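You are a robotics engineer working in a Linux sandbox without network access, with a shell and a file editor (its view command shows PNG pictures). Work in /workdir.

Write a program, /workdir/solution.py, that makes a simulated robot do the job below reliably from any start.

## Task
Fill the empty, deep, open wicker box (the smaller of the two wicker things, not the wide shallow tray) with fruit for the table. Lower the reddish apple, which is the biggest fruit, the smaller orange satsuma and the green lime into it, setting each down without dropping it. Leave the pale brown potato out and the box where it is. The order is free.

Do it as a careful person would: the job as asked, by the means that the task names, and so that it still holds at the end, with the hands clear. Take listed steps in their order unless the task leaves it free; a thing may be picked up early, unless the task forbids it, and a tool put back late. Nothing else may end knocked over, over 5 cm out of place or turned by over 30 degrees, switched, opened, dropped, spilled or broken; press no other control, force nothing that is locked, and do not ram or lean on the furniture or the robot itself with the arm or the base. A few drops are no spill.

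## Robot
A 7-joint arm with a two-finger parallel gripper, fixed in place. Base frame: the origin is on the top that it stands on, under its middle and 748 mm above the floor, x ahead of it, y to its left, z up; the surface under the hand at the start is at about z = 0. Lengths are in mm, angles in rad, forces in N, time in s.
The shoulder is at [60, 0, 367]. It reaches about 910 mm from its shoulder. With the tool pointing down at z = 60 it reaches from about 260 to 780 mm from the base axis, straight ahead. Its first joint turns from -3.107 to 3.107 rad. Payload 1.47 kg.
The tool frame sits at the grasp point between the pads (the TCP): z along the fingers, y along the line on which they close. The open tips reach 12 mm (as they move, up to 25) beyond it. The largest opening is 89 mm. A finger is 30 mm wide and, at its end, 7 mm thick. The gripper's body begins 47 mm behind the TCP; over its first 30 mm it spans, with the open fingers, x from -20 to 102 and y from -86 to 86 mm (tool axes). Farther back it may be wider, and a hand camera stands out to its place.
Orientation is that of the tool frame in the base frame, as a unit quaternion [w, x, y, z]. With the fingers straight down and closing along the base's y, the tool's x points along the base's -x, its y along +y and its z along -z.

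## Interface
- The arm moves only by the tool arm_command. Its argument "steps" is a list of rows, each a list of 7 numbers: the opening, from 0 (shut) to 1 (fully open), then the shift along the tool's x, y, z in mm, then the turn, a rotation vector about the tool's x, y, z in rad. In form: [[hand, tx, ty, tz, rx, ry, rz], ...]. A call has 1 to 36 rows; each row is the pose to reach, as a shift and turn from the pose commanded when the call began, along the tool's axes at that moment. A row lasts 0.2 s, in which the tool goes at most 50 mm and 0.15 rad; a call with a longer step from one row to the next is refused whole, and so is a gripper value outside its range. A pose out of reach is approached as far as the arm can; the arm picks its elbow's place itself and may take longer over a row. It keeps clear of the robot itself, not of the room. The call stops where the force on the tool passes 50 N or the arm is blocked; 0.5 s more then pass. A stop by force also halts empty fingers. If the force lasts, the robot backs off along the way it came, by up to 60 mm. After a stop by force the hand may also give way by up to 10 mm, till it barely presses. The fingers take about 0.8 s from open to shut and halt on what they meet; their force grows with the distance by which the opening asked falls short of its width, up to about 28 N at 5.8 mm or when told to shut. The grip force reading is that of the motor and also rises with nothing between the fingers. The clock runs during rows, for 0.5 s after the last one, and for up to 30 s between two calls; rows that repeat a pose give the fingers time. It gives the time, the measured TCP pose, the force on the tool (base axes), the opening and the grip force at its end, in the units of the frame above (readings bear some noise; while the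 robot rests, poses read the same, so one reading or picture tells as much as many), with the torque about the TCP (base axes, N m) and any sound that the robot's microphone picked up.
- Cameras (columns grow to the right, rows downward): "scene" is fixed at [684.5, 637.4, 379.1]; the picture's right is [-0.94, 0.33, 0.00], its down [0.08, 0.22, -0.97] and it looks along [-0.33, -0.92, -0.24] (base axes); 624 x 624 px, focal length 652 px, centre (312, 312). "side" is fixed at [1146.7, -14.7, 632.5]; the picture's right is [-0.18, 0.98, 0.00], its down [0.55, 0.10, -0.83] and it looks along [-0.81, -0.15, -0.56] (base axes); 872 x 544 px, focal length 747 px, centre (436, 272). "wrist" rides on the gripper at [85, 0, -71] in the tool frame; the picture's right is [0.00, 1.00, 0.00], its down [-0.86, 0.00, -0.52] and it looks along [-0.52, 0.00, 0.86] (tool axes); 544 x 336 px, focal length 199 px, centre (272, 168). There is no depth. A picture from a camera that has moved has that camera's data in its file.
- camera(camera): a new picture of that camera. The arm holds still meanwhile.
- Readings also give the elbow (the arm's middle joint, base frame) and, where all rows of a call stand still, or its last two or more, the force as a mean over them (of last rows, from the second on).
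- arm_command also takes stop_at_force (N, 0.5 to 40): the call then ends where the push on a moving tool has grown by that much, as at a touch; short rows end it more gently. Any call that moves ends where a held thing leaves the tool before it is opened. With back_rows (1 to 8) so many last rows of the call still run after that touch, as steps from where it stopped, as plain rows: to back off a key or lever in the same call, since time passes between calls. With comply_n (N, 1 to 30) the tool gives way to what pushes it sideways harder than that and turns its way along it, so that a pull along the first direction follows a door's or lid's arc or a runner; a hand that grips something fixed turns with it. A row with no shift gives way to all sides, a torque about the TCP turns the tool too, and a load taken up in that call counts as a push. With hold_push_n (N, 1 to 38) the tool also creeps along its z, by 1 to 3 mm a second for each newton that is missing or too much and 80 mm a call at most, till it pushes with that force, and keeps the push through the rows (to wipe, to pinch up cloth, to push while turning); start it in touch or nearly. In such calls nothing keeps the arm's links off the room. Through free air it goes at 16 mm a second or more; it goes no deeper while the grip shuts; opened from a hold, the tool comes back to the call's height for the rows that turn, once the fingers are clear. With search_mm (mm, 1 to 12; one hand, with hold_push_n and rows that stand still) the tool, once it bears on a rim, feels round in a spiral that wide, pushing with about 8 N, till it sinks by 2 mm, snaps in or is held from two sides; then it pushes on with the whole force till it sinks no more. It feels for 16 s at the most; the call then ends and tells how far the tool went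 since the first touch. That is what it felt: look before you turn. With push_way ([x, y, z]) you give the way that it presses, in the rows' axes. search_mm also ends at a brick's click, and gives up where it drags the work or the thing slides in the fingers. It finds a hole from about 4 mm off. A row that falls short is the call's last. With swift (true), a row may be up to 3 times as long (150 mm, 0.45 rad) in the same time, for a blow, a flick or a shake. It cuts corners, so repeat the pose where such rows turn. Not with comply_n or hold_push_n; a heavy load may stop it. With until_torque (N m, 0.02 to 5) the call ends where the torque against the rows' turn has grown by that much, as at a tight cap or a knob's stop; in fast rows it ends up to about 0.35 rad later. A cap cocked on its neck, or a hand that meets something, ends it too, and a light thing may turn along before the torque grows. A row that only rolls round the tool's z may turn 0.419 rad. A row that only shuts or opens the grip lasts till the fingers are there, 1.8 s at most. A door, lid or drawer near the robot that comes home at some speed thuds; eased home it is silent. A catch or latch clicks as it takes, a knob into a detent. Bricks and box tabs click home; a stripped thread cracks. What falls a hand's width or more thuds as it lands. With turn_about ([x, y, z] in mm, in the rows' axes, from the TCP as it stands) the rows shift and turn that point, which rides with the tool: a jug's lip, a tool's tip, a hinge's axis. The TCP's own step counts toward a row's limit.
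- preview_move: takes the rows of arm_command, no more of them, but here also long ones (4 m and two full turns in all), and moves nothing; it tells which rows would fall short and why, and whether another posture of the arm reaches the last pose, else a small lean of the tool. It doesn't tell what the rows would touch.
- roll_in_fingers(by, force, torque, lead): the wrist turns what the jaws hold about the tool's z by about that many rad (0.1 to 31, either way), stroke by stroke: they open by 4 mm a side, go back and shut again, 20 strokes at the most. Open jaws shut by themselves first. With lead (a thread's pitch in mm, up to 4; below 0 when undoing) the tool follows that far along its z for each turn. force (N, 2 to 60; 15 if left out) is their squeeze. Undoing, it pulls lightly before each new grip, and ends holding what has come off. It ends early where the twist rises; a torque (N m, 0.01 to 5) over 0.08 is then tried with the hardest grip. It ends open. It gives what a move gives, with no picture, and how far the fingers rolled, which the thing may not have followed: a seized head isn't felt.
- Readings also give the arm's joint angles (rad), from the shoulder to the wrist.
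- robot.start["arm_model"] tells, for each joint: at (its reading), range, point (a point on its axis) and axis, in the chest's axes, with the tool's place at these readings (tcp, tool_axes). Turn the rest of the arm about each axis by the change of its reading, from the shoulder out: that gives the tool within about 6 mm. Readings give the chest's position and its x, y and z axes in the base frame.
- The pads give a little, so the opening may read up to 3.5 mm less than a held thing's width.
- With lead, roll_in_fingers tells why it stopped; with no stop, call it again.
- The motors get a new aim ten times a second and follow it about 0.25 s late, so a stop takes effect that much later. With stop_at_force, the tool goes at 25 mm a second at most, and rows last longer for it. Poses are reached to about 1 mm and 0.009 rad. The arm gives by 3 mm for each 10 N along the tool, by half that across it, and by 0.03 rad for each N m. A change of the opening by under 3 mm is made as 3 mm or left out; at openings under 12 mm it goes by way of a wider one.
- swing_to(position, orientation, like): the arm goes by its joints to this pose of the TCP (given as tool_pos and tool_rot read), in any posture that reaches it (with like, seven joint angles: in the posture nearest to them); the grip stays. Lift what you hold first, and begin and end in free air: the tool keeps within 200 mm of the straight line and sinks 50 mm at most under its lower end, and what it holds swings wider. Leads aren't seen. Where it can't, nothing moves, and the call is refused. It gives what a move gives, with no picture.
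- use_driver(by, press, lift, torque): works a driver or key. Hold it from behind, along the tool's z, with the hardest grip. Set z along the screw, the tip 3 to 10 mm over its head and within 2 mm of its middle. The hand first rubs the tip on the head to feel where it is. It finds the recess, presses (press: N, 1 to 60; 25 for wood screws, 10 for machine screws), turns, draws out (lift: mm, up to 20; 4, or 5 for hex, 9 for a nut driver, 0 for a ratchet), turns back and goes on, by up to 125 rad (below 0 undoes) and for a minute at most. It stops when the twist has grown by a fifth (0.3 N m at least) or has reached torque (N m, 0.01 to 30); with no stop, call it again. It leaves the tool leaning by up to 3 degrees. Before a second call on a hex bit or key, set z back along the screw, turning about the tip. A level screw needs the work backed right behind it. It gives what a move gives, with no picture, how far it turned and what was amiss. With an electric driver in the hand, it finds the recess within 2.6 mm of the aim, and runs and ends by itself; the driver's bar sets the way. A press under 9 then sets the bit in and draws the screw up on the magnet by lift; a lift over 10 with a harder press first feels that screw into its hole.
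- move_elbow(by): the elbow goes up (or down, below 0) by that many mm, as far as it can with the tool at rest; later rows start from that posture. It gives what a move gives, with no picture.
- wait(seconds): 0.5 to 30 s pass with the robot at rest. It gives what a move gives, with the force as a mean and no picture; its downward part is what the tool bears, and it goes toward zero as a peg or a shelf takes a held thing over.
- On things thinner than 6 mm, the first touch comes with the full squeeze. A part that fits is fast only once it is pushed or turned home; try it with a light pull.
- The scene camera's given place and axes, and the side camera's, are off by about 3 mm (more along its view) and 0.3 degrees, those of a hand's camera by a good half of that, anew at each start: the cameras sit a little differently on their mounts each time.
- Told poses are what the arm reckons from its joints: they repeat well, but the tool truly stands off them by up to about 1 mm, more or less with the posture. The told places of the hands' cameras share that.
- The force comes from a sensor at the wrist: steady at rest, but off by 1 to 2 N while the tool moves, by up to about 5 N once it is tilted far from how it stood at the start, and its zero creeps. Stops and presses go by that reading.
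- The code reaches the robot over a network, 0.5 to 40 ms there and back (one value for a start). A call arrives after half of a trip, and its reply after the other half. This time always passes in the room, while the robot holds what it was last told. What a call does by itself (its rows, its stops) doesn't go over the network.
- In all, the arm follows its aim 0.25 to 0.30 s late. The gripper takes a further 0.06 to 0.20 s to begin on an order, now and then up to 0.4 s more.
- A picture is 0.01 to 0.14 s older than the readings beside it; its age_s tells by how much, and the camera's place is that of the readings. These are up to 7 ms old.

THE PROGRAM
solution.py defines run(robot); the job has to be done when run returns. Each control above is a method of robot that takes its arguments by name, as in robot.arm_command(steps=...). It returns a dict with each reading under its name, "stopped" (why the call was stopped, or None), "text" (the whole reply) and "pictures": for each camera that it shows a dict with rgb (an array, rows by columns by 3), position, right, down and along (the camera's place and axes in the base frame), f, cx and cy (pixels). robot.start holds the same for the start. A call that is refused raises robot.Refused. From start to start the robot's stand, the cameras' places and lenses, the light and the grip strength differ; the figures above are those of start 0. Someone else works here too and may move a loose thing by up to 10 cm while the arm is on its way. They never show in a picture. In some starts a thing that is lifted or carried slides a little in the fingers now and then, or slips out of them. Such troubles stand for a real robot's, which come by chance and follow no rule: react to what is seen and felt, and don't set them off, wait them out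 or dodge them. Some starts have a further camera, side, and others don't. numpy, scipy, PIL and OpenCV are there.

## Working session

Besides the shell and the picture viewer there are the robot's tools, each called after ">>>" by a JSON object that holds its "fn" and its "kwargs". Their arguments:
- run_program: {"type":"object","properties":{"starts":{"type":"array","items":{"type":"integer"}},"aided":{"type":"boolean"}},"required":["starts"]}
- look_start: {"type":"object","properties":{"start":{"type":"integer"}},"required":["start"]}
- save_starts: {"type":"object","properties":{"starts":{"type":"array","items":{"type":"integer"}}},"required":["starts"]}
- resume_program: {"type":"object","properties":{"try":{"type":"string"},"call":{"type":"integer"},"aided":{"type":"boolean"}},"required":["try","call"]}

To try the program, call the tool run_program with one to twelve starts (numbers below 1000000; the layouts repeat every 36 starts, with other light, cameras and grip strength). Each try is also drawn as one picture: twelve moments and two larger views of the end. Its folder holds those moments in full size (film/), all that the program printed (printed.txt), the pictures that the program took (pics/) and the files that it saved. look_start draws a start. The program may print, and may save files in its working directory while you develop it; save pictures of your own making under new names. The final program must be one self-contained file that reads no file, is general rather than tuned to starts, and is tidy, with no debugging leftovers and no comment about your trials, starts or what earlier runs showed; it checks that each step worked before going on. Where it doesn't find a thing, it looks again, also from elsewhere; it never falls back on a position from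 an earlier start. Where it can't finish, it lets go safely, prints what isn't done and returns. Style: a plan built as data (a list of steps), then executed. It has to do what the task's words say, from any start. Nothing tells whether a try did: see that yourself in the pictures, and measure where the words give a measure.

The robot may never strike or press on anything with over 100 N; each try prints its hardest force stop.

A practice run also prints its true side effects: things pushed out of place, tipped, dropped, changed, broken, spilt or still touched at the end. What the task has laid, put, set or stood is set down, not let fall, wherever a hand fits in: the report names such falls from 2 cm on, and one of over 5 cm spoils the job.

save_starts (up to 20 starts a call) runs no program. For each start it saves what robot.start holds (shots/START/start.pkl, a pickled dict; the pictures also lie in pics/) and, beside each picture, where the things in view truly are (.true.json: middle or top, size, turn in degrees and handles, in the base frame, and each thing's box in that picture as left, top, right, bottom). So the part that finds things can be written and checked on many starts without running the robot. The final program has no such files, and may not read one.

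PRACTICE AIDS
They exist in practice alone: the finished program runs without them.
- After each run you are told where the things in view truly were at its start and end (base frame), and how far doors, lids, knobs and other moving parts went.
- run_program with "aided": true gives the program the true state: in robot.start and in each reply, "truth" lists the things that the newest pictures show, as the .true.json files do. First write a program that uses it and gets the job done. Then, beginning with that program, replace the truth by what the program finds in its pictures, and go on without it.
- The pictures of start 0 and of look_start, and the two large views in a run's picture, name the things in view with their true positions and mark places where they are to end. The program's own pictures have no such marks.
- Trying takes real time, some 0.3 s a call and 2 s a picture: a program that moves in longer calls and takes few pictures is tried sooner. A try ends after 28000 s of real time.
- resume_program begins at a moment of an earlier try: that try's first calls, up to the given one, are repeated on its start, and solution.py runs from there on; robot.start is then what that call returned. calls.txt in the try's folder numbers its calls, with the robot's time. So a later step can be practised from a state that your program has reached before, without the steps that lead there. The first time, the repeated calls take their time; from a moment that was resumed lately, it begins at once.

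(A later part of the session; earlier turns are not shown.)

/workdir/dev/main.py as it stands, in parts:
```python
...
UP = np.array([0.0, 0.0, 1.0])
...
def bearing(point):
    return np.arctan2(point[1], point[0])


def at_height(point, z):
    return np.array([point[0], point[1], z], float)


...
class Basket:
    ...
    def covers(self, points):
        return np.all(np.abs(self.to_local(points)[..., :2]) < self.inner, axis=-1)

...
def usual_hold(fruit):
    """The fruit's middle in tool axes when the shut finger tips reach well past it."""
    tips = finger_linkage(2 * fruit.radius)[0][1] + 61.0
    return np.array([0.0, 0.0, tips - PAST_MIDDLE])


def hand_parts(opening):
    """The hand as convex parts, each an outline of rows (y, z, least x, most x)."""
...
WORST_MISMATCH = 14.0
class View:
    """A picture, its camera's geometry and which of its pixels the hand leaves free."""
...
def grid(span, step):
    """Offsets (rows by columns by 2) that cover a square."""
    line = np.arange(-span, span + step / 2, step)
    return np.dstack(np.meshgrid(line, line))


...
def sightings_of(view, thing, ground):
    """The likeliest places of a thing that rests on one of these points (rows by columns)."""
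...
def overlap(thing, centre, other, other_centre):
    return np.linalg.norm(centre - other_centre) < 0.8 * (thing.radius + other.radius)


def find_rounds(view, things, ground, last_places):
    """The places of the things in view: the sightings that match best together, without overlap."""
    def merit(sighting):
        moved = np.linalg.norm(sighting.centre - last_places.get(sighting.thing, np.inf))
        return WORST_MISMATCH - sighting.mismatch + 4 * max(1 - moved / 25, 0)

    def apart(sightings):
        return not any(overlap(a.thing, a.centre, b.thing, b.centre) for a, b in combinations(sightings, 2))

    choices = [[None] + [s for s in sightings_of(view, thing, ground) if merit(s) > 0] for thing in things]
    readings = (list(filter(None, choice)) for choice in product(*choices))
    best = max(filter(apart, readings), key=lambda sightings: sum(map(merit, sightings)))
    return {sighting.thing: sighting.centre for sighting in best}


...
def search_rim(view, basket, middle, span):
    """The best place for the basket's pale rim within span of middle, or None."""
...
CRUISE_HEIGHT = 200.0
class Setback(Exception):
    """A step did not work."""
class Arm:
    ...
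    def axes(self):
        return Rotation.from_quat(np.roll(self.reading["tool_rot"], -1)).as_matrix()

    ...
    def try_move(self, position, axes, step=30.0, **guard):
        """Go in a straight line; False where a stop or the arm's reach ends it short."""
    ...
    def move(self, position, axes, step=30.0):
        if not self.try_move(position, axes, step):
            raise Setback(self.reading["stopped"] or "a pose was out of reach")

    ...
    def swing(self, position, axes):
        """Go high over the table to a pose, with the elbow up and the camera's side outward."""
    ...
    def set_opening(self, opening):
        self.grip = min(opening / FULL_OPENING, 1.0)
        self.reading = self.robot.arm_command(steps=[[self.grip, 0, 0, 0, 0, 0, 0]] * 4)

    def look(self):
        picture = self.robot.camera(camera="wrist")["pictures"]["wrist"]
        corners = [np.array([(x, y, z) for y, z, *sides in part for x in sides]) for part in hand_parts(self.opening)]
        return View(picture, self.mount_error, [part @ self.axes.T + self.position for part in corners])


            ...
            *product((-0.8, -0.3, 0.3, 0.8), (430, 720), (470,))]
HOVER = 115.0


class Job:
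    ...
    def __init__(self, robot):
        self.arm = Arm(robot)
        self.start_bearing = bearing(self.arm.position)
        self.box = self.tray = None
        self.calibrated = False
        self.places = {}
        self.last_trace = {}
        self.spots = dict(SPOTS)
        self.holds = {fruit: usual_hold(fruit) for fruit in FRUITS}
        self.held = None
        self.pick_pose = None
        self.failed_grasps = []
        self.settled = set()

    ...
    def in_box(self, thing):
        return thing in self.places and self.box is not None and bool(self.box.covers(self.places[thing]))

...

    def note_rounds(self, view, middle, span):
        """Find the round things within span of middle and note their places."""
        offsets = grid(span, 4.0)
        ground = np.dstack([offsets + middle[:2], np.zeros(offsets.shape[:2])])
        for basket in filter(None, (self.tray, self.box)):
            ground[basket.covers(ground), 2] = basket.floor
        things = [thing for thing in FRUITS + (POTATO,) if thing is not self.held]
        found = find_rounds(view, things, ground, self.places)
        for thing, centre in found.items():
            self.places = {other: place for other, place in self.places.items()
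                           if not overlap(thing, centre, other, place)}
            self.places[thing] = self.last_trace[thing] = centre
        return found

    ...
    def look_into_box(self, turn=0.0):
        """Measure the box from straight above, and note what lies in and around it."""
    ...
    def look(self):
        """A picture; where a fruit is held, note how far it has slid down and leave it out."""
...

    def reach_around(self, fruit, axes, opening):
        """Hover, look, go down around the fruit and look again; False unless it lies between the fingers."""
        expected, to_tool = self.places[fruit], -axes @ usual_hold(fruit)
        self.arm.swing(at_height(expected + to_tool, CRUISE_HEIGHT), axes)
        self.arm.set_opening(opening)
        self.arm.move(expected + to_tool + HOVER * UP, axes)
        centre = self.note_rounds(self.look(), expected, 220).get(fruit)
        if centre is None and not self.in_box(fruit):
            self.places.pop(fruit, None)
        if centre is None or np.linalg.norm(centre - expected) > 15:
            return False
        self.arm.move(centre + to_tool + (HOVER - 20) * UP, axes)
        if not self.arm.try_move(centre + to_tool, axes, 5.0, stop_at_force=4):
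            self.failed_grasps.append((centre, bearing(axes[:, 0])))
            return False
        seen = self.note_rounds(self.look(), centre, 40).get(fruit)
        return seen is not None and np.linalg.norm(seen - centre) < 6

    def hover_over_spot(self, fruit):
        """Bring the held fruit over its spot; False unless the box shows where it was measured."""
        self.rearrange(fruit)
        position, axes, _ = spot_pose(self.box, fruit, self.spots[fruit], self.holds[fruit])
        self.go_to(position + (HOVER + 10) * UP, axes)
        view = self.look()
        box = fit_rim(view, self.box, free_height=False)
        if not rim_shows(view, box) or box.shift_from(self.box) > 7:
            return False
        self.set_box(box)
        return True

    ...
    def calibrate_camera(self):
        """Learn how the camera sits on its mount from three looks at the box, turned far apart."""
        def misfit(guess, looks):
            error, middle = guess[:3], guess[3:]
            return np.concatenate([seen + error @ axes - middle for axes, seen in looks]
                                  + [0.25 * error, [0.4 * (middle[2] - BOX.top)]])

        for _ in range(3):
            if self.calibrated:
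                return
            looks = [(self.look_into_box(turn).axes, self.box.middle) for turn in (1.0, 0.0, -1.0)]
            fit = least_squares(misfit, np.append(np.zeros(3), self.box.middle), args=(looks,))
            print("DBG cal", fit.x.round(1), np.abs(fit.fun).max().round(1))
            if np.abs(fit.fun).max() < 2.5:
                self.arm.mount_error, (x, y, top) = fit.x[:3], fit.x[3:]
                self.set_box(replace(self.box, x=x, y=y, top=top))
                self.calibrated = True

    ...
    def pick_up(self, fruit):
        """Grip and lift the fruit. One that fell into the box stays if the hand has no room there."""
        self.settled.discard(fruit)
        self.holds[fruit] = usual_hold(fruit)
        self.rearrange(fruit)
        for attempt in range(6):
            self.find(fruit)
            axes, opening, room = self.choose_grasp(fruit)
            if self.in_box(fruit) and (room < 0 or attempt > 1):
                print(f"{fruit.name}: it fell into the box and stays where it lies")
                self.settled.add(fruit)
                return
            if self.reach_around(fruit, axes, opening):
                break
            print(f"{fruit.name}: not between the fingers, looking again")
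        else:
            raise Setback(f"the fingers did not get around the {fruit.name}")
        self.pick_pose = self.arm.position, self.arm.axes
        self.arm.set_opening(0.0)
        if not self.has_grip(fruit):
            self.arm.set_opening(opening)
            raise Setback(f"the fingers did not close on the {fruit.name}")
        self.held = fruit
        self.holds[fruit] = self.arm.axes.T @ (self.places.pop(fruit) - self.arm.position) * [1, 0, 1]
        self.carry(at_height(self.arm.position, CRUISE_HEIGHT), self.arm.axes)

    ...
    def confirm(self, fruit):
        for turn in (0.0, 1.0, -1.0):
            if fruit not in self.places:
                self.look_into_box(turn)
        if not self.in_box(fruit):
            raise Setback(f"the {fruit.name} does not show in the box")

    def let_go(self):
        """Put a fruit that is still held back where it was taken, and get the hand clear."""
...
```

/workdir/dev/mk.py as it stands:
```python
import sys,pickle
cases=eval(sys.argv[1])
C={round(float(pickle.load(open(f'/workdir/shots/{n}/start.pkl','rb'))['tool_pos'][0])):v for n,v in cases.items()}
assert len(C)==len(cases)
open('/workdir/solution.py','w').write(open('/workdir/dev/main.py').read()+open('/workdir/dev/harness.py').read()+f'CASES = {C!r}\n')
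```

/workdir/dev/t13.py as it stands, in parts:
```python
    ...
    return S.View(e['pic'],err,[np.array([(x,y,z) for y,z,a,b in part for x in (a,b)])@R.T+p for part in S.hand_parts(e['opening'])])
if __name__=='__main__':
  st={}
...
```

```bash
cd /workdir && cat dev/harness.py; cat runs/011_start2/printed.txt | head -80; head -150 runs/011_start2/calls.txt | cut -c1-200; ls runs/011_start2/pics | head -80
```

```text
# ---- fault injection (practice only)
_run = run
def run(robot):
    import json
    T = {}
    def note(r):
        for t in r.get('truth', []): T[t['name']] = t
        return r
    note(robot.start)
    key = round(float(robot.start['tool_pos'][0]))
    faults = list(CASES.get(key, []))
    print('CASE', key, faults)
    def truth(n): return np.round(T[n]['centre']).astype(int).tolist(), T[n]['tilt']
    cam = robot.camera
    class R:
        Refused = robot.Refused; start = robot.start
        def camera(self, **k): return note(robot.camera(**k))
        def arm_command(self, **k): return robot.arm_command(**k)
        def swing_to(self, **k): return robot.swing_to(**k)
    jobs = []
    init = Job.__init__
    def init2(self, r): init(self, r); jobs.append(self)
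    Job.__init__ = init2
    def take(kind, name):
        for f in faults:
            if f[0] == kind and f[1] == name:
                faults.remove(f); return f
    tm = Arm.try_move
    def try_move(self, position, axes, step=30.0, **guard):
        job = jobs[0]
        if job.held:
            d = position - self.position
            phase = 'down' if guard else 'lift' if d[2] > 100 and np.hypot(*d[:2]) < 5 else 'carry' if np.hypot(*d[:2]) > 150 else None
            f = take(phase, job.held.name)
            if f:
                rv = Rotation.from_matrix(self.axes.T @ axes).as_rotvec()
                tm(self, self.position + f[2] * d, self.axes @ Rotation.from_rotvec(rv * f[2]).as_matrix(), 25.0)
                print('DROP', f, self.position.round())
                self.set_opening(self.opening + 7); self.grip = 0.0
                self.reading = dict(self.reading, stopped='the held thing left the tool', opening=40.0)
                return False
        return tm(self, position, axes, step, **guard)
    Arm.try_move = try_move
    cg = Job.choose_grasp
    def choose_grasp(self, fruit):
        f = take('shift', fruit.name)
        if f: self.places[fruit] = self.places[fruit] + [f[2], f[3], 0]
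        out = cg(self, fruit)
        print('GRASP', fruit.name, self.places[fruit].round(), truth(fruit.name), 'head %.0f lean %.2f open %.0f room %.1f' % (np.degrees(bearing(out[0][:, 0])), np.arcsin(out[0][2, 0]), out[1], out[2]))
        return out
    Job.choose_grasp = choose_grasp
    hv = Job.hover_over_spot
    def hover(self, fruit):
        f = take('box', fruit.name)
        if f:
            x, y, _ = self.box.to_base([f[2], f[3], 0]); self.set_box(replace(self.box, x=x, y=y, yaw=self.box.yaw + f[4]))
        ok = hv(self, fruit)
        if np.abs(np.subtract(self.spots[fruit], SPOTS[fruit])).max() > 3: print('SPOT', fruit.name, [round(float(v), 2) for v in self.spots[fruit]])
        return ok
    Job.hover_over_spot = hover
    td = Job.touch_down
    def touch(self, fruit, force):
        f = take('blind', fruit.name)
        if f:
            x, y, _ = self.box.to_base([f[2], f[3], 0]); self.set_box(replace(self.box, x=x, y=y))
        return td(self, fruit, force)
    Job.touch_down = touch
    _run(R())
CASE 401 [('carry', 'lime', 0.65), ('box', 'satsuma', 0, 60, 0)]
DBG cal [-1.200e+00 -4.000e-01  1.300e+00  6.570e+02 -2.620e+02  1.035e+02] 0.6
GRASP lime [ 329. -193.   22.] ([332, -191, 22], 0) head -42 lean 0.03 open 89 room 45.2
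DROP ('carry', 'lime', 0.65) [ 524. -226.  182.]
lower_into_box: the lime slipped out of the fingers
GRASP lime [ 533. -214.   30.] ([531, -214, 30], 0) head -45 lean 0.03 open 89 room 4.0
lime: not between the fingers, looking again
GRASP lime [ 534. -216.   30.] ([531, -214, 30], 0) head -45 lean 0.03 open 89 room 4.0
lime: not between the fingers, looking again
GRASP lime [ 533. -216.   30.] ([531, -214, 30], 0) head -45 lean 0.03 open 89 room 4.0
lime: not between the fingers, looking again
GRASP lime [ 534. -216.   30.] ([531, -214, 30], 0) head -45 lean 0.03 open 89 room 4.0
lime: not between the fingers, looking again
GRASP lime [ 534. -215.   30.] ([531, -214, 30], 0) head -45 lean 0.03 open 89 room 4.0
lime: not between the fingers, looking again
GRASP lime [ 534. -216.   30.] ([531, -214, 30], 0) head -45 lean 0.03 open 89 room 4.0
lime: not between the fingers, looking again
pick_up: the fingers did not get around the lime
GRASP lime [ 533. -215.   30.] ([531, -214, 30], 0) head -45 lean 0.03 open 89 room 3.6
lime: not between the fingers, looking again
GRASP lime [ 534. -216.   30.] ([531, -214, 30], 0) head -45 lean 0.20 open 62 room 5.1
lime: not between the fingers, looking again
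GRASP lime [ 533. -215.   30.] ([531, -214, 30], 0) head -45 lean 0.03 open 89 room 3.6
lime: not between the fingers, looking again
GRASP lime [ 534. -215.   30.] ([531, -214, 30], 0) head -45 lean 0.20 open 62 room 5.0
lime: not between the fingers, looking again
GRASP lime [ 533. -215.   30.] ([531, -214, 30], 0) head -45 lean 0.03 open 89 room 3.6
lime: not between the fingers, looking again
GRASP lime [ 533. -216.   30.] ([531, -214, 30], 0) head -45 lean 0.20 open 62 room 4.9
lime: not between the fingers, looking again
pick_up: the fingers did not get around the lime
GRASP lime [ 533. -214.   30.] ([531, -214, 30], 0) head -45 lean 0.03 open 89 room 3.8
lime: not between the fingers, looking again
GRASP lime [ 534. -216.   30.] ([531, -214, 30], 0) head -45 lean 0.20 open 62 room 4.9
lime: not between the fingers, looking again
GRASP lime [ 533. -215.   30.] ([531, -214, 30], 0) head -45 lean 0.03 open 89 room 3.8
lime: not between the fingers, looking again
GRASP lime [ 534. -216.   30.] ([531, -214, 30], 0) head -45 lean 0.20 open 62 room 4.7
lime: not between the fingers, looking again
GRASP lime [ 533. -215.   30.] ([531, -214, 30], 0) head -45 lean 0.03 open 89 room 3.8
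lime: not between the fingers, looking again
GRASP lime [ 534. -216.   30.] ([531, -214, 30], 0) head -45 lean 0.20 open 62 room 5.2
lime: not between the fingers, looking again
pick_up: the fingers did not get around the lime
GRASP lime [ 533. -214.   30.] ([531, -214, 30], 0) head -45 lean 0.03 open 89 room 4.0
lime: not between the fingers, looking again
GRASP lime [ 534. -216.   30.] ([531, -214, 30], 0) head -45 lean 0.20 open 62 room 5.3
lime: not between the fingers, looking again
GRASP lime [ 533. -215.   30.] ([531, -214, 30], 0) head -45 lean 0.03 open 89 room 4.0
lime: not between the fingers, looking again
GRASP lime [ 534. -215.   30.] ([531, -214, 30], 0) head -45 lean 0.20 open 62 room 4.9
lime: not between the fingers, looking again
GRASP lime [ 533. -215.   30.] ([531, -214, 30], 0) head -45 lean 0.03 open 89 room 4.0
lime: not between the fingers, looking again
GRASP lime [ 534. -215.   30.] ([531, -214, 30], 0) head -45 lean 0.20 open 62 room 5.2
lime: not between the fingers, looking again
pick_up: the fingers did not get around the lime
GRASP satsuma [396. -39.  22.] ([391, -36, 22], 6) head -86 lean 0.37 open 89 room 51.3
satsuma: the box is not where it was, looking again
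GRASP apple [538.  35.  30.] ([530, 35, 31], 0) head -2 lean 0.32 open 89 room 93.3
Not done, not in the box: lime
1 3.7 s swing_to
2 3.7 s camera
3 7.7 s swing_to
4 7.7 s camera
5 13.1 s swing_to
6 13.1 s camera
7 18.6 s swing_to
8 18.6 s camera
9 22.0 s swing_to
10 22.0 s camera
11 26.5 s swing_to
12 27.9 s arm_command
13 28.8 s arm_command
14 28.8 s camera
15 30.0 s arm_command
16 34.5 s arm_command
17 34.5 s camera
18 36.6 s arm_command
19 38.7 s arm_command
20 40.8 s arm_command
21 42.6 s arm_command
22 44.5 s arm_command
23 45.3 s arm_command
24 47.6 s arm_command
25 49.1 s swing_to
26 49.2 s camera
27 52.8 s swing_to
28 54.1 s arm_command
29 55.1 s arm_command
30 55.1 s camera
31 56.2 s arm_command
32 60.6 s arm_command
33 60.6 s camera
34 63.1 s arm_command
35 63.8 s swing_to
36 65.2 s arm_command
37 66.1 s arm_command
38 66.1 s camera
39 67.3 s arm_command
40 71.7 s arm_command
41 71.7 s camera
42 74.2 s arm_command
43 75.0 s swing_to
44 76.3 s arm_command
45 77.2 s arm_command
46 77.2 s camera
47 78.4 s arm_command
48 82.8 s arm_command
49 82.8 s camera
50 85.3 s arm_command
51 86.1 s swing_to
52 87.4 s arm_command
53 88.4 s arm_command
54 88.4 s camera
55 89.6 s arm_command
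56 94.1 s arm_command
57 94.1 s camera
58 96.7 s arm_command
59 97.4 s swing_to
60 98.8 s arm_command
61 99.7 s arm_command
62 99.7 s camera
63 100.9 s arm_command
64 105.5 s arm_command
65 105.5 s camera
66 108.0 s arm_command
67 108.8 s swing_to
68 110.1 s arm_command
69 111.1 s arm_command
70 111.1 s camera
71 112.3 s arm_command
72 116.8 s arm_command
73 116.8 s camera
74 119.2 s arm_command
75 120.6 s arm_command
76 122.1 s swing_to
77 122.1 s camera
78 125.5 s swing_to
79 126.8 s arm_command
80 127.8 s arm_command
81 127.8 s camera
82 129.1 s arm_command
83 133.4 s arm_command
84 133.4 s camera
85 136.0 s arm_command
86 137.0 s swing_to
87 138.7 s arm_command
88 139.7 s arm_command
89 139.7 s camera
90 140.8 s arm_command
91 145.4 s arm_command
92 145.4 s camera
93 148.0 s arm_command
94 149.0 s swing_to
95 150.8 s arm_command
96 151.7 s arm_command
97 151.7 s camera
98 152.9 s arm_command
99 157.3 s arm_command
100 157.3 s camera
101 159.8 s arm_command
102 160.8 s swing_to
103 162.8 s arm_command
104 163.7 s arm_command
105 163.7 s camera
106 165.0 s arm_command
107 169.3 s arm_command
108 169.3 s camera
109 171.9 s arm_command
110 173.0 s swing_to
111 174.7 s arm_command
112 175.7 s arm_command
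113 175.7 s camera
114 176.8 s arm_command
115 181.4 s arm_command
116 181.4 s camera
117 184.0 s arm_command
118 185.0 s swing_to
119 186.7 s arm_command
120 187.7 s arm_command
121 187.7 s camera
122 188.8 s arm_command
123 193.4 s arm_command
124 193.4 s camera
125 195.8 s arm_command
126 197.8 s arm_command
127 199.0 s swing_to
128 199.0 s camera
129 201.8 s swing_to
130 203.2 s arm_command
131 204.1 s arm_command
132 204.1 s camera
133 205.2 s arm_command
134 209.6 s arm_command
135 209.6 s camera
136 212.1 s arm_command
137 213.1 s swing_to
138 214.8 s arm_command
139 215.8 s arm_command
140 215.8 s camera
141 216.8 s arm_command
142 221.4 s arm_command
143 221.4 s camera
144 223.9 s arm_command
145 224.9 s swing_to
146 226.7 s arm_command
147 227.6 s arm_command
148 227.6 s camera
149 228.7 s arm_command
150 233.0 s arm_command
000_scene.json
000_scene.png
000_side.json
000_side.png
000_wrist.json
000_wrist.png
002_wrist.json
002_wrist.png
005_wrist.json
005_wrist.png
008_wrist.json
008_wrist.png
011_wrist.json
011_wrist.png
013_wrist.json
013_wrist.png
018_wrist.json
018_wrist.png
022_wrist.json
022_wrist.png
033_wrist.json
033_wrist.png
038_wrist.json
038_wrist.png
042_wrist.json
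042_wrist.png
048_wrist.json
048_wrist.png
052_wrist.json
052_wrist.png
058_wrist.json
058_wrist.png
062_wrist.json
062_wrist.png
068_wrist.json
068_wrist.png
072_wrist.json
072_wrist.png
078_wrist.json
078_wrist.png
082_wrist.json
082_wrist.png
088_wrist.json
088_wrist.png
091_wrist.json
091_wrist.png
096_wrist.json
096_wrist.png
101_wrist.json
101_wrist.png
104_wrist.json
104_wrist.png
110_wrist.json
110_wrist.png
114_wrist.json
114_wrist.png
119_wrist.json
119_wrist.png
123_wrist.json
123_wrist.png
128_wrist.json
128_wrist.png
132_wrist.json
132_wrist.png
137_wrist.json
137_wrist.png
141_wrist.json
141_wrist.png
146_wrist.json
146_wrist.png
150_wrist.json
150_wrist.png
154_wrist.json
154_wrist.png
159_wrist.json
159_wrist.png
162_wrist.json
162_wrist.png
168_wrist.json
168_wrist.png
```

```bash
cd /workdir && python - <<'E'
import cv2,numpy as np
d='runs/011_start2/pics/'
ims=[cv2.resize(cv2.imread(d+f'{n:03d}_wrist.png'),None,fx=1.5,fy=1.5) for n in (38,42,104,110)]
cv2.imwrite('dev/a.png',np.vstack([np.hstack(ims[:2]),np.hstack(ims[2:])]))
E
cat runs/011_start2/pics/042_wrist.json; cat runs/011_start4/printed.txt | head -40; cat runs/011_start1/printed.txt
```

```text
{"position": [593.0, -274.2, 111.2], "right": [-0.7051, -0.7091, 0.0024], "down": [-0.6172, 0.6154, 0.4904], "along": [-0.3491, 0.3442, -0.8715], "f": 199.0, "cx": 272.0, "cy": 168.0, "age_s": 0.026}CASE 341 [('carry', 'satsuma', 0.9), ('box', 'lime', 50, 0, 0), ('box', 'apple', -30, 40, 0.3)]
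DBG cal [   1.5    1.2    3.   621.9 -298.4  104.2] 0.8
GRASP lime [ 298. -227.   22.] ([296, -226, 22], 0) head -43 lean 0.03 open 89 room 44.5
lime: the box is not where it was, looking again
GRASP satsuma [356. -75.  22.] ([355, -71, 22], 6) head -92 lean 0.37 open 89 room 141.4
DROP ('carry', 'satsuma', 0.9) [ 583. -309.  176.]
lower_into_box: the satsuma slipped out of the fingers
GRASP satsuma [ 608. -329.   40.] ([608, -327, 38], 6) head -86 lean 0.20 open 66 room 3.4
GRASP apple [ 848. -431.   30.] ([495, 0, 31], 0) head -21 lean 0.37 open 89 room 64.8
pick_up: a pose was out of reach
GRASP apple [ 848. -431.   30.] ([495, 0, 31], 0) head -21 lean 0.37 open 89 room 62.6
pick_up: a pose was out of reach
GRASP apple [ 848. -431.   30.] ([495, 0, 31], 0) head -21 lean 0.37 open 89 room 65.4
pick_up: a pose was out of reach
GRASP apple [ 848. -431.   30.] ([495, 0, 31], 0) head -21 lean 0.37 open 89 room 64.6
pick_up: a pose was out of reach
GRASP apple [ 848. -431.   30.] ([495, 0, 31], 0) head -21 lean 0.37 open 89 room 62.2
pick_up: a pose was out of reach
Not done, not in the box: apple
CASE 459 [('carry', 'lime', 0.3), ('carry', 'satsuma', 0.3), ('carry', 'apple', 0.2)]
DBG cal [  -1.    -2.6    1.6  621.5 -297.5  103.6] 0.8
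GRASP lime [ 293. -228.   22.] ([296, -226, 22], 0) head -44 lean 0.03 open 89 room 44.7
DROP ('carry', 'lime', 0.3) [ 387. -242.  190.]
lower_into_box: the lime slipped out of the fingers
GRASP lime [ 256. -133.   22.] ([255, -134, 21], 65) head -39 lean -0.20 open 89 room 34.2
lime: not between the fingers, looking again
GRASP lime [ 262. -137.   22.] ([255, -134, 21], 65) head -39 lean -0.20 open 89 room 29.5
lime: not between the fingers, looking again
GRASP lime [ 257. -133.   22.] ([255, -134, 21], 65) head -39 lean -0.20 open 89 room 32.3
lime: not between the fingers, looking again
GRASP lime [ 257. -133.   22.] ([255, -134, 21], 65) head -39 lean -0.20 open 89 room 32.6
GRASP satsuma [356. -73.  22.] ([355, -71, 22], 6) head -92 lean 0.36 open 89 room 59.4
DROP ('carry', 'satsuma', 0.3) [ 433. -149.  192.]
lower_into_box: the satsuma slipped out of the fingers
GRASP satsuma [ 389. -116.   22.] ([387, -115, 21], 173) head -85 lean 0.36 open 89 room 67.4
SPOT satsuma [35.54, 18.15, -0.73, 0.36]
GRASP apple [498.   1.  30.] ([495, 0, 31], 0) head 0 lean 0.32 open 89 room 94.4
DROP ('carry', 'apple', 0.2) [527. -58. 194.]
lower_into_box: the apple slipped out of the fingers
GRASP apple [ 193. -441.   30.] ([193, -440, 31], 140) head 2 lean 0.32 open 89 room 84.2
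Done: all three fruits are in the box.
```

View /workdir/dev/a.png

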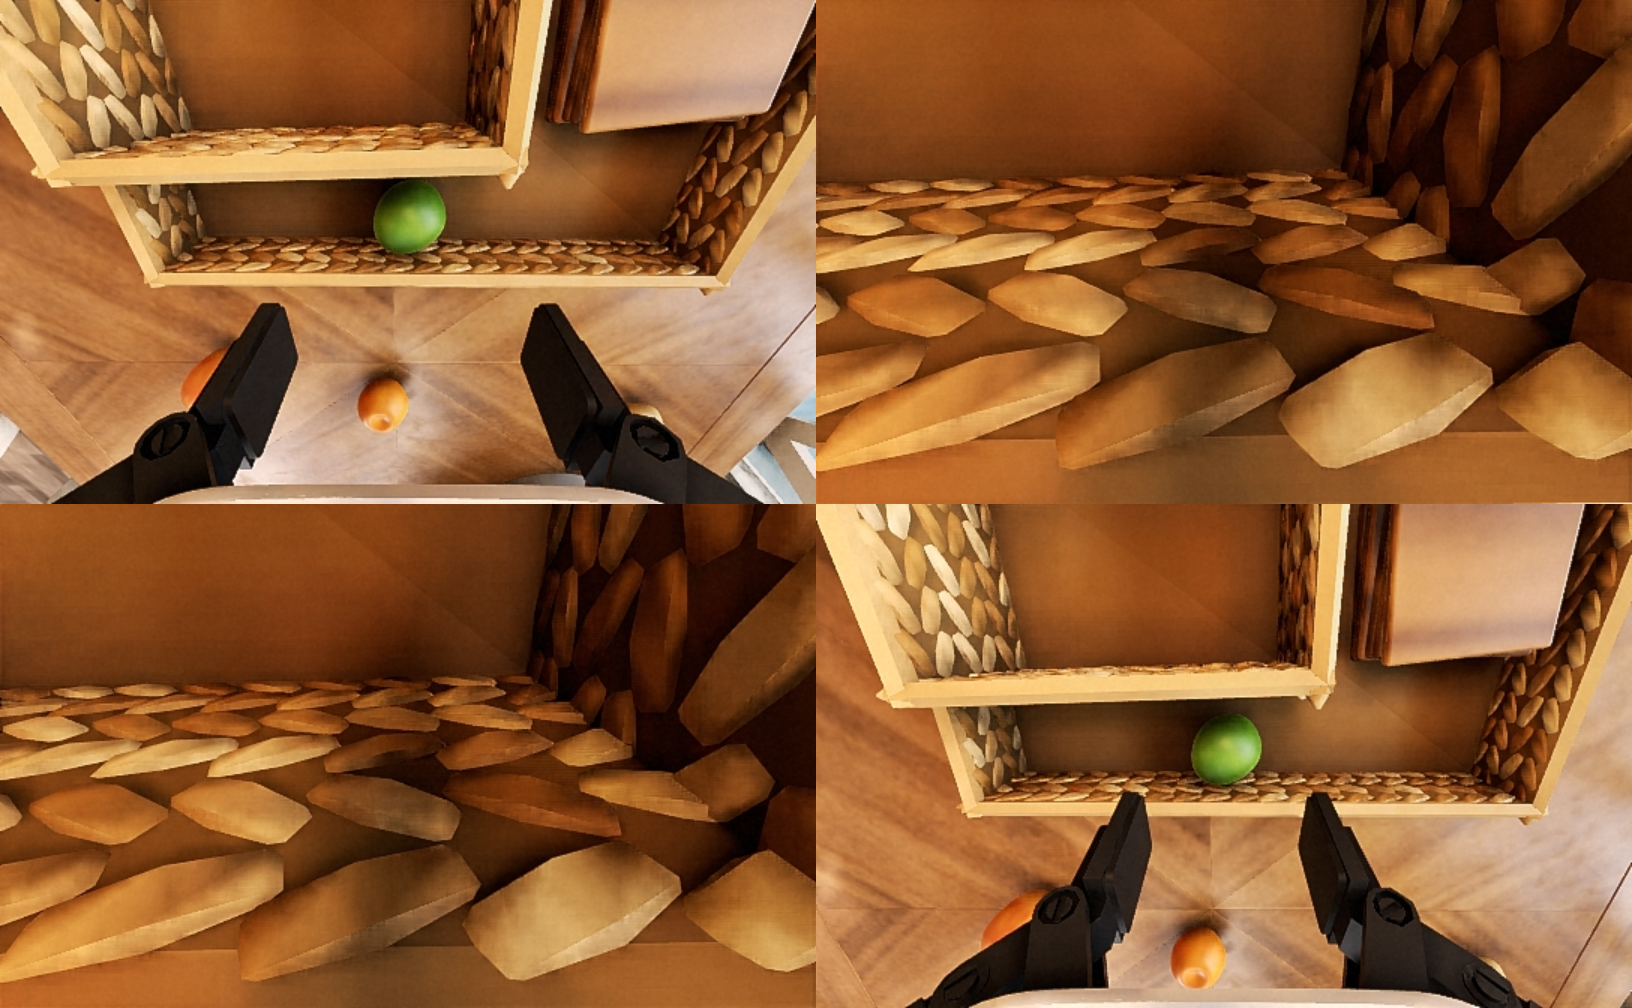

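```bash
cd /workdir && cp dev/main.py dev/main_v3.py && python - <<'E'
import re
p='dev/main.py'; s=open(p).read()
def rep(a,b):
    global s
    assert s.count(a)==1,(s.count(a),a)
    s=s.replace(a,b)
rep('''def find_rounds(view, things, ground, last_places):
    """The places of the things in view: the sightings that match best together, without overlap."""
    def merit(sighting):
        moved = np.linalg.norm(sighting.centre - last_places.get(sighting.thing, np.inf))
        return WORST_MISMATCH - sighting.mismatch + 4 * max(1 - moved / 25, 0)
''','''def find_rounds(view, things, ground, credit):
    """The places of the things in view: the sightings that match best together, without overlap."""
    def merit(sighting):
        return WORST_MISMATCH - sighting.mismatch + credit(sighting.thing, sighting.centre)
''')
rep('''    def note_rounds(self, view, middle, span):
''','''    def credit(self, thing, centre):
        """What speaks for or against a sighting besides its looks: reach, misses and the last place."""
        if np.hypot(*centre[:2]) > REACH:
            return -np.inf
        misses = sum(missed is thing and np.linalg.norm(centre - place) < 30 for missed, place in self.misses)
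        moved = np.linalg.norm(centre - self.places[thing]) if thing in self.places else 25.0
        return np.interp(moved, (0, 25, 110, 140), (4, 0, 0, -8)) - 4 * misses

    def note_rounds(self, view, middle, span):
''')
rep("find_rounds(view, things, ground, self.places)","find_rounds(view, things, ground, self.credit)")
rep("HOVER = 115.0\n","HOVER = 115.0\nREACH = 830.0\n")
rep('''        self.failed_grasps = []
''','''        self.misses = []
        self.failed_grasps = []
        self.reached = []
''')
a=s.index("    def reach_around"); b=s.index("    def hover_over_spot")
s=s[:a]+'''    def hover_over_fruit(self, fruit, axes, opening):
        """Bring the open hand over the fruit; False unless it shows about where it was expected."""
        expected = self.places[fruit]
        position = expected - axes @ usual_hold(fruit)
        self.arm.swing(at_height(position, CRUISE_HEIGHT), axes)
        self.arm.set_opening(opening)
        arrived = self.arm.try_move(position + HOVER * UP, axes)
        centre = self.note_rounds(self.look(), expected, 220).get(fruit)
        if centre is None or not arrived:
            self.failed_grasps.append((expected, bearing(axes[:, 0])))
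        if centre is None and not self.in_box(fruit):
            self.misses.append((fruit, expected))
            self.places.pop(fruit, None)
        return arrived and centre is not None and np.linalg.norm(centre - expected) < 15

    def reach_around(self, fruit, axes):
        """Go down around the fruit; False unless it lies between the fingers.

        A wall may hide it from down there, so a fruit that has stayed put since an earlier reach need not show.
        """
        centre = self.places[fruit]
        position = centre - axes @ usual_hold(fruit)
        self.arm.move(position + (HOVER - 20) * UP, axes)
        if not self.arm.try_move(position, axes, 5.0, stop_at_force=4):
            self.failed_grasps.append((centre, bearing(axes[:, 0])))
            return False
        stayed = any(np.linalg.norm(centre - place) < 8 for place in self.reached)
        self.reached.append(centre)
        seen = self.note_rounds(self.look(), centre, 40).get(fruit)
        return stayed if seen is None else np.linalg.norm(seen - centre) < (12 if stayed else 6)

'''+s[b:]
rep("            if self.reach_around(fruit, axes, opening):","            if self.hover_over_fruit(fruit, axes, opening) and self.reach_around(fruit, axes):")
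rep('''        for turn in (0.0, 1.0, -1.0):
            if fruit not in self.places:
                self.look_into_box(turn)
        if not self.in_box(fruit):
            raise Setback(f"the {fruit.name} does not show in the box")
''','''        for turn in (0.0, 1.0, -1.0):
            self.places.pop(fruit, None)
            self.look_into_box(turn)
            if self.in_box(fruit):
                return
        raise Setback(f"the {fruit.name} does not show in the box")
''')
rep('''            print("DBG cal", fit.x.round(1), np.abs(fit.fun).max().round(1))
''','')
open(p,'w').write(s)
E
cat dev/data.py; ls runs/009_start21 runs/009_start21/pics; cat runs/009_start21/calls.txt | wc -l; ls runs | sed 's/_start.*//' | uniq -c
```

```text
import pickle,glob,sys,os,numpy as np,importlib.util
def load_mod(parts=('p1_head','p2_vis')):
    src=''.join(open(f'/workdir/dev/{p}.py').read() for p in parts); open('/workdir/dev/_mod.py','w').write(src)
    sys.path.insert(0,'/workdir/dev'); import _mod; return _mod
def runs(pat='runs/00[5-9]*'):
    for f in sorted(glob.glob('/workdir/'+pat+'/out.pkl')):
        yield f.split('/')[-2],pickle.load(open(f,'rb'))
def mkview(S,e,extra=()):
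    p,R=e['pose']; parts=[np.array([(x,y,z) for y,z,a,b in part for x in (a,b)])@R.T+p for part in S.hand_parts(e['opening'])]
    return S.View(e['pic'],parts+list(extra))
runs/009_start21:
calls.txt
film
film.png
pics
printed.txt
solution.py

runs/009_start21/pics:
000_scene.json
000_scene.png
000_side.json
000_side.png
000_wrist.json
000_wrist.png
002_wrist.json
002_wrist.png
005_wrist.json
005_wrist.png
008_wrist.json
008_wrist.png
010_wrist.json
010_wrist.png
013_wrist.json
013_wrist.png
017_wrist.json
017_wrist.png
021_wrist.json
021_wrist.png
026_wrist.json
026_wrist.png
035_wrist.json
035_wrist.png
039_wrist.json
039_wrist.png
043_wrist.json
043_wrist.png
048_wrist.json
048_wrist.png
057_wrist.json
057_wrist.png
061_wrist.json
061_wrist.png
065_wrist.json
065_wrist.png
070_wrist.json
070_wrist.png
079_wrist.json
079_wrist.png
61
      1 002
      1 003
      1 004
      6 005
     12 006
      1 007
      8 008
     10 009
      6 011
```

```bash
cd /workdir/dev && nproc && cat > t18.py <<'E'
import sys,glob,json,os,numpy as np,cv2
sys.path.insert(0,'/workdir/dev')
import main as S
from dataclasses import replace
from multiprocessing import Pool
L0=dict(apple=(566,71),satsuma=(426,0),lime=(367,-156),box=(693,-226),potato=(205,-177))
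def lay(n):
    r=n%36
    if r==28: return None
    o=0 if r in(0,3,6,9,12,15,18) else -71 if r in(1,4,7,10,13,16,19,21,23,25) else -35
    return {k:np.array(v,float)+o for k,v in L0.items()}
def one(f):
    cv2.setNumThreads(1)
    n=int(f.split('start')[1].split('/')[0]); L=lay(n)
    if L is None: return []
    j=json.load(open(f[:-3]+'json')); j['rgb']=cv2.imread(f)[...,::-1]
    ax=np.array([j['right'],j['down'],j['along']]); M=np.array([[0,1,0],[-.857,0,-.517],[-.517,0,.857]])
    R=ax.T@M; p=np.array(j['position'])-R@S.HAND_CAMERA
    if j['position'][2]<200: return []
    v=S.View(j,np.zeros(3),[np.array([(x,y,z) for y,z,a,b in part for x in (a,b)])@R.T+p for part in S.hand_parts(88.8)])
    box=replace(S.BOX,x=L['box'][0],y=L['box'][1],yaw=np.radians(-133))
    tray=S.search_rim(v,S.TRAY,box.middle,200)
    span=460 if j['position'][2]>420 else 260
    g=S.grid(span,4.); G=np.dstack([g+p[:2],np.zeros(g.shape[:2])])
    if tray: G[tray.covers(G),2]=8
    G[box.covers(G),2]=16
    out=[]
    for t in S.FRUITS+(S.POTATO,):
        for s in S.sightings_of(v,t,G):
            if s.mismatch>14: continue
            near=[k for k in L if k!='box' and np.linalg.norm(L[k]-s.centre[:2])<25]
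            kind='true' if t.name in near else 'swap:'+near[0] if near else 'inbox' if box.covers(s.centre) else 'false'
            out.append((kind,t.name,round(float(s.mismatch),1),s.centre.round().astype(int).tolist(),round(float(np.hypot(*s.centre[:2]))),round(j['position'][2]),f[14:]))
    return out
if __name__=='__main__':
    fs=sorted(f for pat in sys.argv[1:] for f in glob.glob(f'/workdir/runs/{pat}/pics/*wrist.png'))
    with Pool(os.cpu_count()) as P: res=[r for l in P.map(one,fs) for r in l]
    import pickle; pickle.dump(res,open('t18.pkl','wb'))
    print(len(fs))
    for k in sorted({r[:2] for r in res}):
        m=np.array([r[2] for r in res if r[:2]==k]); print(k,len(m),np.percentile(m,(0,10,50,90,100)).round(1))
    for r in sorted(r for r in res if r[0]=='false' and r[1]!='potato'): print(r)
E
time python t18.py '008*' '009*' 011_start4 | cut -c1-170 | head -70
```

```text
2
328
('false', 'apple') 8 [ 7.6  9.6 12.1 13.1 13.5]
('false', 'potato') 7 [ 9.5 10.  10.9 11.9 12.4]
('false', 'satsuma') 5 [11.7 12.2 13.1 13.3 13.3]
('inbox', 'apple') 54 [ 0.6  0.8 10.9 13.  13.6]
('inbox', 'lime') 60 [0.1 0.3 1.  1.7 3.1]
('inbox', 'potato') 12 [ 6.8  6.9  8.7 12.5 12.8]
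('inbox', 'satsuma') 71 [ 0.4  0.6  1.2  7.2 13.8]
('swap:apple', 'potato') 1 [5.6 5.6 5.6 5.6 5.6]
('swap:apple', 'satsuma') 29 [ 3.8  8.2 11.4 13.7 14. ]
('swap:potato', 'satsuma') 14 [ 8.5 11.2 12.1 13.6 13.7]
('swap:satsuma', 'apple') 57 [ 7.   7.9 10.3 13.3 13.9]
('swap:satsuma', 'potato') 26 [ 2.6  5.2  7.8 13.  13.5]
('true', 'apple') 71 [ 0.4  0.6  1.5  6.6 11.6]
('true', 'lime') 53 [0.1 0.5 1.5 4.9 9.8]
('true', 'potato') 36 [ 1.   1.8  4.  11.  13.5]
('true', 'satsuma') 101 [ 0.1  0.2  0.8  2.6 10.6]
('false', 'apple', 7.6, [348, -96, 30], 361, 217, '009_start314159/pics/016_wrist.png')
('false', 'apple', 10.4, [560, -261, 38], 617, 268, '009_start47/pics/065_wrist.png')
('false', 'apple', 10.6, [564, -265, 38], 623, 272, '009_start777777/pics/065_wrist.png')
('false', 'apple', 11.8, [385, -61, 30], 390, 218, '008_start2/pics/012_wrist.png')
('false', 'apple', 12.4, [417, -27, 30], 418, 219, '008_start3/pics/012_wrist.png')
('false', 'apple', 12.6, [383, -63, 30], 388, 218, '009_start777777/pics/012_wrist.png')
('false', 'apple', 12.9, [375, -87, 30], 385, 356, '008_start4/pics/008_wrist.png')
('false', 'apple', 13.5, [381, -59, 30], 386, 218, '009_start33/pics/012_wrist.png')
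('false', 'satsuma', 11.7, [533, 68, 22], 538, 558, '008_start10/pics/013_wrist.png')
('false', 'satsuma', 13.0, [559, 50, 22], 561, 240, '008_start5/pics/034_wrist.png')
('false', 'satsuma', 13.1, [557, 43, 22], 559, 240, '009_start777777/pics/034_wrist.png')
('false', 'satsuma', 13.2, [555, 48, 22], 557, 240, '009_start47/pics/034_wrist.png')
('false', 'satsuma', 13.3, [556, 46, 22], 558, 240, '008_start11/pics/034_wrist.png')
real	3m25.840s
user	6m17.575s
sys	0m6.044s
```

```bash
cd /workdir && grep -n "DBG\|def credit\|def hover_over_fruit\|def reach_around\|REACH\|self.misses\|self.reached" dev/main.py && python -c "
import sys; sys.path.insert(0,'dev'); import main" && python - <<'E'
import pickle
for n in (2,4,1,10,5,6,7,8,9,11,12,13,14,28):
    try: print(n, round(float(pickle.load(open(f'/workdir/shots/{n}/start.pkl','rb'))['tool_pos'][0])),end='; ')
    except Exception as e: print(n,'-',end='; ')
E
python dev/mk.py "{2:[('carry','lime',0.65),('box','satsuma',0,60,0)],4:[('carry','satsuma',0.9),('box','lime',50,0,0),('box','apple',-30,40,0.3)],1:[('carry','lime',0.3),('carry','satsuma',0.3),('carry','apple',0.2)],10:[('shift','lime',70,70),('lift','satsuma',0.4),('shift','apple',-90,40)]}" && tail -1 solution.py
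```

```text
555:REACH = 830.0
572:        self.misses = []
574:        self.reached = []
591:    def credit(self, thing, centre):
593:        if np.hypot(*centre[:2]) > REACH:
595:        misses = sum(missed is thing and np.linalg.norm(centre - place) < 30 for missed, place in self.misses)
722:    def hover_over_fruit(self, fruit, axes, opening):
733:            self.misses.append((fruit, expected))
737:    def reach_around(self, fruit, axes):
748:        stayed = any(np.linalg.norm(centre - place) < 8 for place in self.reached)
749:        self.reached.append(centre)
2 401; 4 341; 1 459; 10 378; 5 355; 6 383; 7 452; 8 367; 9 277; 11 329; 12 352; 13 407; 14 442; 28 391; CASES = {401: [('carry', 'lime', 0.65), ('box', 'satsuma', 0, 60, 0)], 341: [('carry', 'satsuma', 0.9), ('box', 'lime', 50, 0, 0), ('box', 'apple', -30, 40, 0.3)], 459: [('carry', 'lime', 0.3), ('carry', 'satsuma', 0.3), ('carry', 'apple', 0.2)], 378: [('shift', 'lime', 70, 70), ('lift', 'satsuma', 0.4), ('shift', 'apple', -90, 40)]}
```

>>> {"fn": "run_program", "kwargs": {"starts": [2,4,1,10], "aided": true}}

```text
start 2: the program ran to its end; ended at 164 s after 95 calls; force stops 0; side effects: none; picture: runs/012_start2/film.png
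truly, at the start (base frame, mm): apple middle [530.0, 35.0, 31.0], turned -135.0 degrees; napkin basket middle [658.0, -262.0, 56.0], turned -133.0 degrees; satsuma middle [391.0, -36.0, 22.0], turned -135.0 degrees; lime middle [332.0, -191.0, 22.0], turned -135.0 degrees
truly, at the end (base frame, mm): apple middle [692.0, -246.0, 47.0], turned -133.0 degrees; napkin basket middle [658.0, -261.0, 56.0], turned -133.0 degrees; satsuma middle [642.0, -303.0, 38.0], turned -136.0 degrees; lime middle [627.0, -245.0, 38.0], turned -121.0 degrees; woven tray middle [587.0, -297.0, 31.0], turned -135.0 degrees; coaster middle [516.0, -389.0, 52.0], turned -128.0 degrees; coaster middle [515.0, -390.0, 44.0], turned -133.0 degrees; coaster middle [515.0, -389.0, 36.0], turned -134.0 degrees; coaster middle [518.0, -387.0, 28.0], turned -132.0 degrees; coaster middle [517.0, -388.0, 20.0], turned -133.0 degrees; coaster middle [517.0, -388.0, 12.0], turned -130.0 degrees; pepper pot middle [870.0, -403.0, 39.0], turned -135.0 degrees; salt pot middle [919.0, -353.0, 39.0], turned -135.0 degrees
CASE 401 [('carry', 'lime', 0.65), ('box', 'satsuma', 0, 60, 0)]
GRASP lime [ 329. -193.   22.] ([332, -191, 22], 0) head -42 lean 0.03 open 89 room 45.3
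DROP ('carry', 'lime', 0.65) [ 525. -226.  182.]
lower_into_box: the lime slipped out of the fingers
GRASP lime [ 533. -215.   30.] ([531, -214, 30], 0) head -45 lean 0.03 open 89 room 3.4
lime: not between the fingers, looking again
GRASP lime [ 533. -216.   30.] ([531, -214, 30], 0) head -45 lean 0.03 open 89 room 3.4
GRASP satsuma [396. -39.  22.] ([391, -36, 22], 6) head -86 lean 0.37 open 89 room 51.2
satsuma: the box is not where it was, looking again
GRASP apple [538.  35.  30.] ([530, 35, 31], 0) head -2 lean 0.32 open 89 room 93.1
Done: all three fruits are in the box.

start 4: the program ran to its end; ended at 181 s after 105 calls; force stops 0; side effects: satsuma was dropped, not set down; picture: runs/012_start4/film.png
truly, at the start (base frame, mm): apple middle [495.0, 0.0, 31.0], turned -135.0 degrees; napkin basket middle [622.0, -297.0, 56.0], turned -133.0 degrees; satsuma middle [355.0, -71.0, 22.0], turned -135.0 degrees; lime middle [296.0, -226.0, 22.0], turned -135.0 degrees; coaster middle [481.0, -424.0, 52.0], turned -128.0 degrees; coaster middle [480.0, -425.0, 44.0], turned -133.0 degrees; coaster middle [480.0, -425.0, 36.0], turned -134.0 degrees; coaster middle [483.0, -422.0, 28.0], turned -132.0 degrees; coaster middle [482.0, -423.0, 20.0], turned -133.0 degrees; coaster middle [482.0, -423.0, 12.0], turned -130.0 degrees; woven tray middle [552.0, -332.0, 31.0], turned -135.0 degrees; potato middle [134.0, -247.0, 24.0], turned -135.0 degrees
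truly, at the end (base frame, mm): apple middle [660.0, -285.0, 47.0], turned -137.0 degrees; napkin basket middle [622.0, -298.0, 56.0], turned -133.0 degrees; satsuma middle [591.0, -332.0, 38.0], turned -159.0 degrees; lime middle [600.0, -271.0, 38.0], turned -133.0 degrees; woven tray middle [552.0, -332.0, 31.0], turned -135.0 degrees; coaster middle [481.0, -424.0, 52.0], turned -128.0 degrees; coaster middle [480.0, -425.0, 44.0], turned -133.0 degrees; coaster middle [480.0, -425.0, 36.0], turned -134.0 degrees; coaster middle [483.0, -422.0, 28.0], turned -132.0 degrees; coaster middle [482.0, -423.0, 20.0], turned -133.0 degrees; coaster middle [482.0, -423.0, 12.0], turned -130.0 degrees; pepper pot middle [834.0, -438.0, 39.0], turned -135.0 degrees; salt pot middle [884.0, -389.0, 39.0], turned -135.0 degrees
CASE 341 [('carry', 'satsuma', 0.9), ('box', 'lime', 50, 0, 0), ('box', 'apple', -30, 40, 0.3)]
GRASP lime [ 298. -227.   22.] ([296, -226, 22], 0) head -43 lean 0.03 open 89 room 44.5
lime: the box is not where it was, looking again
GRASP satsuma [356. -74.  22.] ([355, -71, 22], 6) head -92 lean 0.37 open 89 room 63.0
DROP ('carry', 'satsuma', 0.9) [ 581. -309.  174.]
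lower_into_box: the satsuma slipped out of the fingers
GRASP satsuma [ 593. -334.   39.] ([591, -332, 38], 6) head -92 lean 0.20 open 66 room -7.2
satsuma: it fell into the box and stays where it lies
GRASP apple [500.   4.  30.] ([495, 0, 31], 0) head 1 lean 0.37 open 89 room 96.4
apple: the box is not where it was, looking again
apple: the box is not where it was, looking again
apple: the box is not where it was, looking again
apple: the box is not where it was, looking again
lower_into_box: the apple did not reach the floor of the box
GRASP apple [496.  -2.  30.] ([495, -1, 31], 0) head -0 lean 0.38 open 89 room 94.0
Done: all three fruits are in the box.

start 1: the program ran to its end; ended at 221 s after 121 calls; force stops 0; side effects: none; picture: runs/012_start1/film.png
truly, at the start (base frame, mm): apple middle [495.0, 0.0, 31.0], turned -135.0 degrees; napkin basket middle [622.0, -297.0, 56.0], turned -133.0 degrees; satsuma middle [355.0, -71.0, 22.0], turned -135.0 degrees; lime middle [296.0, -226.0, 22.0], turned -135.0 degrees; woven tray middle [552.0, -332.0, 31.0], turned -135.0 degrees
truly, at the end (base frame, mm): apple middle [654.0, -282.0, 47.0], turned 167.0 degrees; napkin basket middle [622.0, -297.0, 56.0], turned -133.0 degrees; satsuma middle [608.0, -338.0, 37.0], turned -177.0 degrees; lime middle [594.0, -283.0, 37.0], turned -56.0 degrees; woven tray middle [552.0, -332.0, 31.0], turned -135.0 degrees; coaster middle [481.0, -424.0, 52.0], turned -128.0 degrees; coaster middle [480.0, -425.0, 44.0], turned -133.0 degrees; coaster middle [480.0, -425.0, 36.0], turned -134.0 degrees; coaster middle [483.0, -422.0, 28.0], turned -132.0 degrees; coaster middle [482.0, -423.0, 20.0], turned -133.0 degrees; coaster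 middle [482.0, -423.0, 12.0], turned -130.0 degrees; pepper pot middle [834.0, -438.0, 39.0], turned -135.0 degrees; salt pot middle [884.0, -389.0, 39.0], turned -135.0 degrees
CASE 459 [('carry', 'lime', 0.3), ('carry', 'satsuma', 0.3), ('carry', 'apple', 0.2)]
GRASP lime [ 293. -228.   22.] ([296, -226, 22], 0) head -44 lean 0.03 open 89 room 43.5
DROP ('carry', 'lime', 0.3) [ 388. -243.  191.]
lower_into_box: the lime slipped out of the fingers
GRASP lime [ 237. -135.   22.] ([236, -135, 21], 65) head -41 lean -0.20 open 89 room 51.6
lime: not between the fingers, looking again
GRASP lime [ 238. -135.   22.] ([236, -135, 21], 65) head -41 lean -0.20 open 89 room 50.3
GRASP satsuma [356. -74.  22.] ([355, -71, 22], 6) head -92 lean 0.37 open 89 room 59.5
DROP ('carry', 'satsuma', 0.3) [ 432. -149.  192.]
lower_into_box: the satsuma slipped out of the fingers
GRASP satsuma [ 395. -102.   22.] ([393, -101, 21], 173) head -89 lean 0.37 open 89 room 54.5
GRASP apple [499.   1.  30.] ([495, 0, 31], 0) head 0 lean 0.32 open 89 room 90.0
DROP ('carry', 'apple', 0.2) [527. -58. 195.]
lower_into_box: the apple slipped out of the fingers
GRASP apple [ 299. -247.   30.] ([297, -248, 31], 140) head 29 lean 0.32 open 89 room 41.8
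Done: all three fruits are in the box.

start 10: the program ran to its end; ended at 165 s after 91 calls; force stops 0; side effects: none; picture: runs/012_start10/film.png
truly, at the start (base frame, mm): apple middle [495.0, 0.0, 31.0], turned -135.0 degrees; napkin basket middle [622.0, -297.0, 56.0], turned -133.0 degrees; satsuma middle [355.0, -71.0, 22.0], turned -135.0 degrees; lime middle [296.0, -227.0, 22.0], turned -135.0 degrees
truly, at the end (base frame, mm): apple middle [656.0, -283.0, 47.0], turned -134.0 degrees; napkin basket middle [622.0, -297.0, 56.0], turned -133.0 degrees; satsuma middle [607.0, -337.0, 37.0], turned -144.0 degrees; lime middle [591.0, -278.0, 38.0], turned -135.0 degrees; woven tray middle [552.0, -332.0, 31.0], turned -135.0 degrees; coaster middle [481.0, -424.0, 52.0], turned -128.0 degrees; coaster middle [480.0, -425.0, 44.0], turned -133.0 degrees; coaster middle [480.0, -425.0, 36.0], turned -134.0 degrees; coaster middle [483.0, -422.0, 28.0], turned -132.0 degrees; coaster middle [482.0, -423.0, 20.0], turned -133.0 degrees; coaster middle [482.0, -423.0, 12.0], turned -130.0 degrees; pepper pot middle [834.0, -438.0, 39.0], turned -135.0 degrees; salt pot middle [884.0, -389.0, 39.0], turned -135.0 degrees
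CASE 378 [('shift', 'lime', 70, 70), ('lift', 'satsuma', 0.4), ('shift', 'apple', -90, 40)]
GRASP lime [ 370. -159.   22.] ([296, -227, 22], 0) head -40 lean 0.03 open 89 room 20.2
lime: not between the fingers, looking again
GRASP lime [ 299. -226.   22.] ([296, -227, 22], 0) head -43 lean 0.03 open 89 room 51.5
GRASP satsuma [356. -75.  23.] ([355, -71, 22], 6) head -92 lean 0.37 open 89 room 60.4
DROP ('lift', 'satsuma', 0.4) [356. -70.  97.]
pick_up: the satsuma slipped out of the fingers
GRASP satsuma [360. -97.  22.] ([357, -97, 21], 11) head -89 lean 0.37 open 89 room 67.7
GRASP apple [407.  40.  30.] ([495, 0, 31], 0) head -46 lean 0.32 open 89 room 173.7
apple: not between the fingers, looking again
GRASP apple [498.  -1.  30.] ([495, 0, 31], 0) head -0 lean 0.32 open 89 room 93.4
Done: all three fruits are in the box.
```

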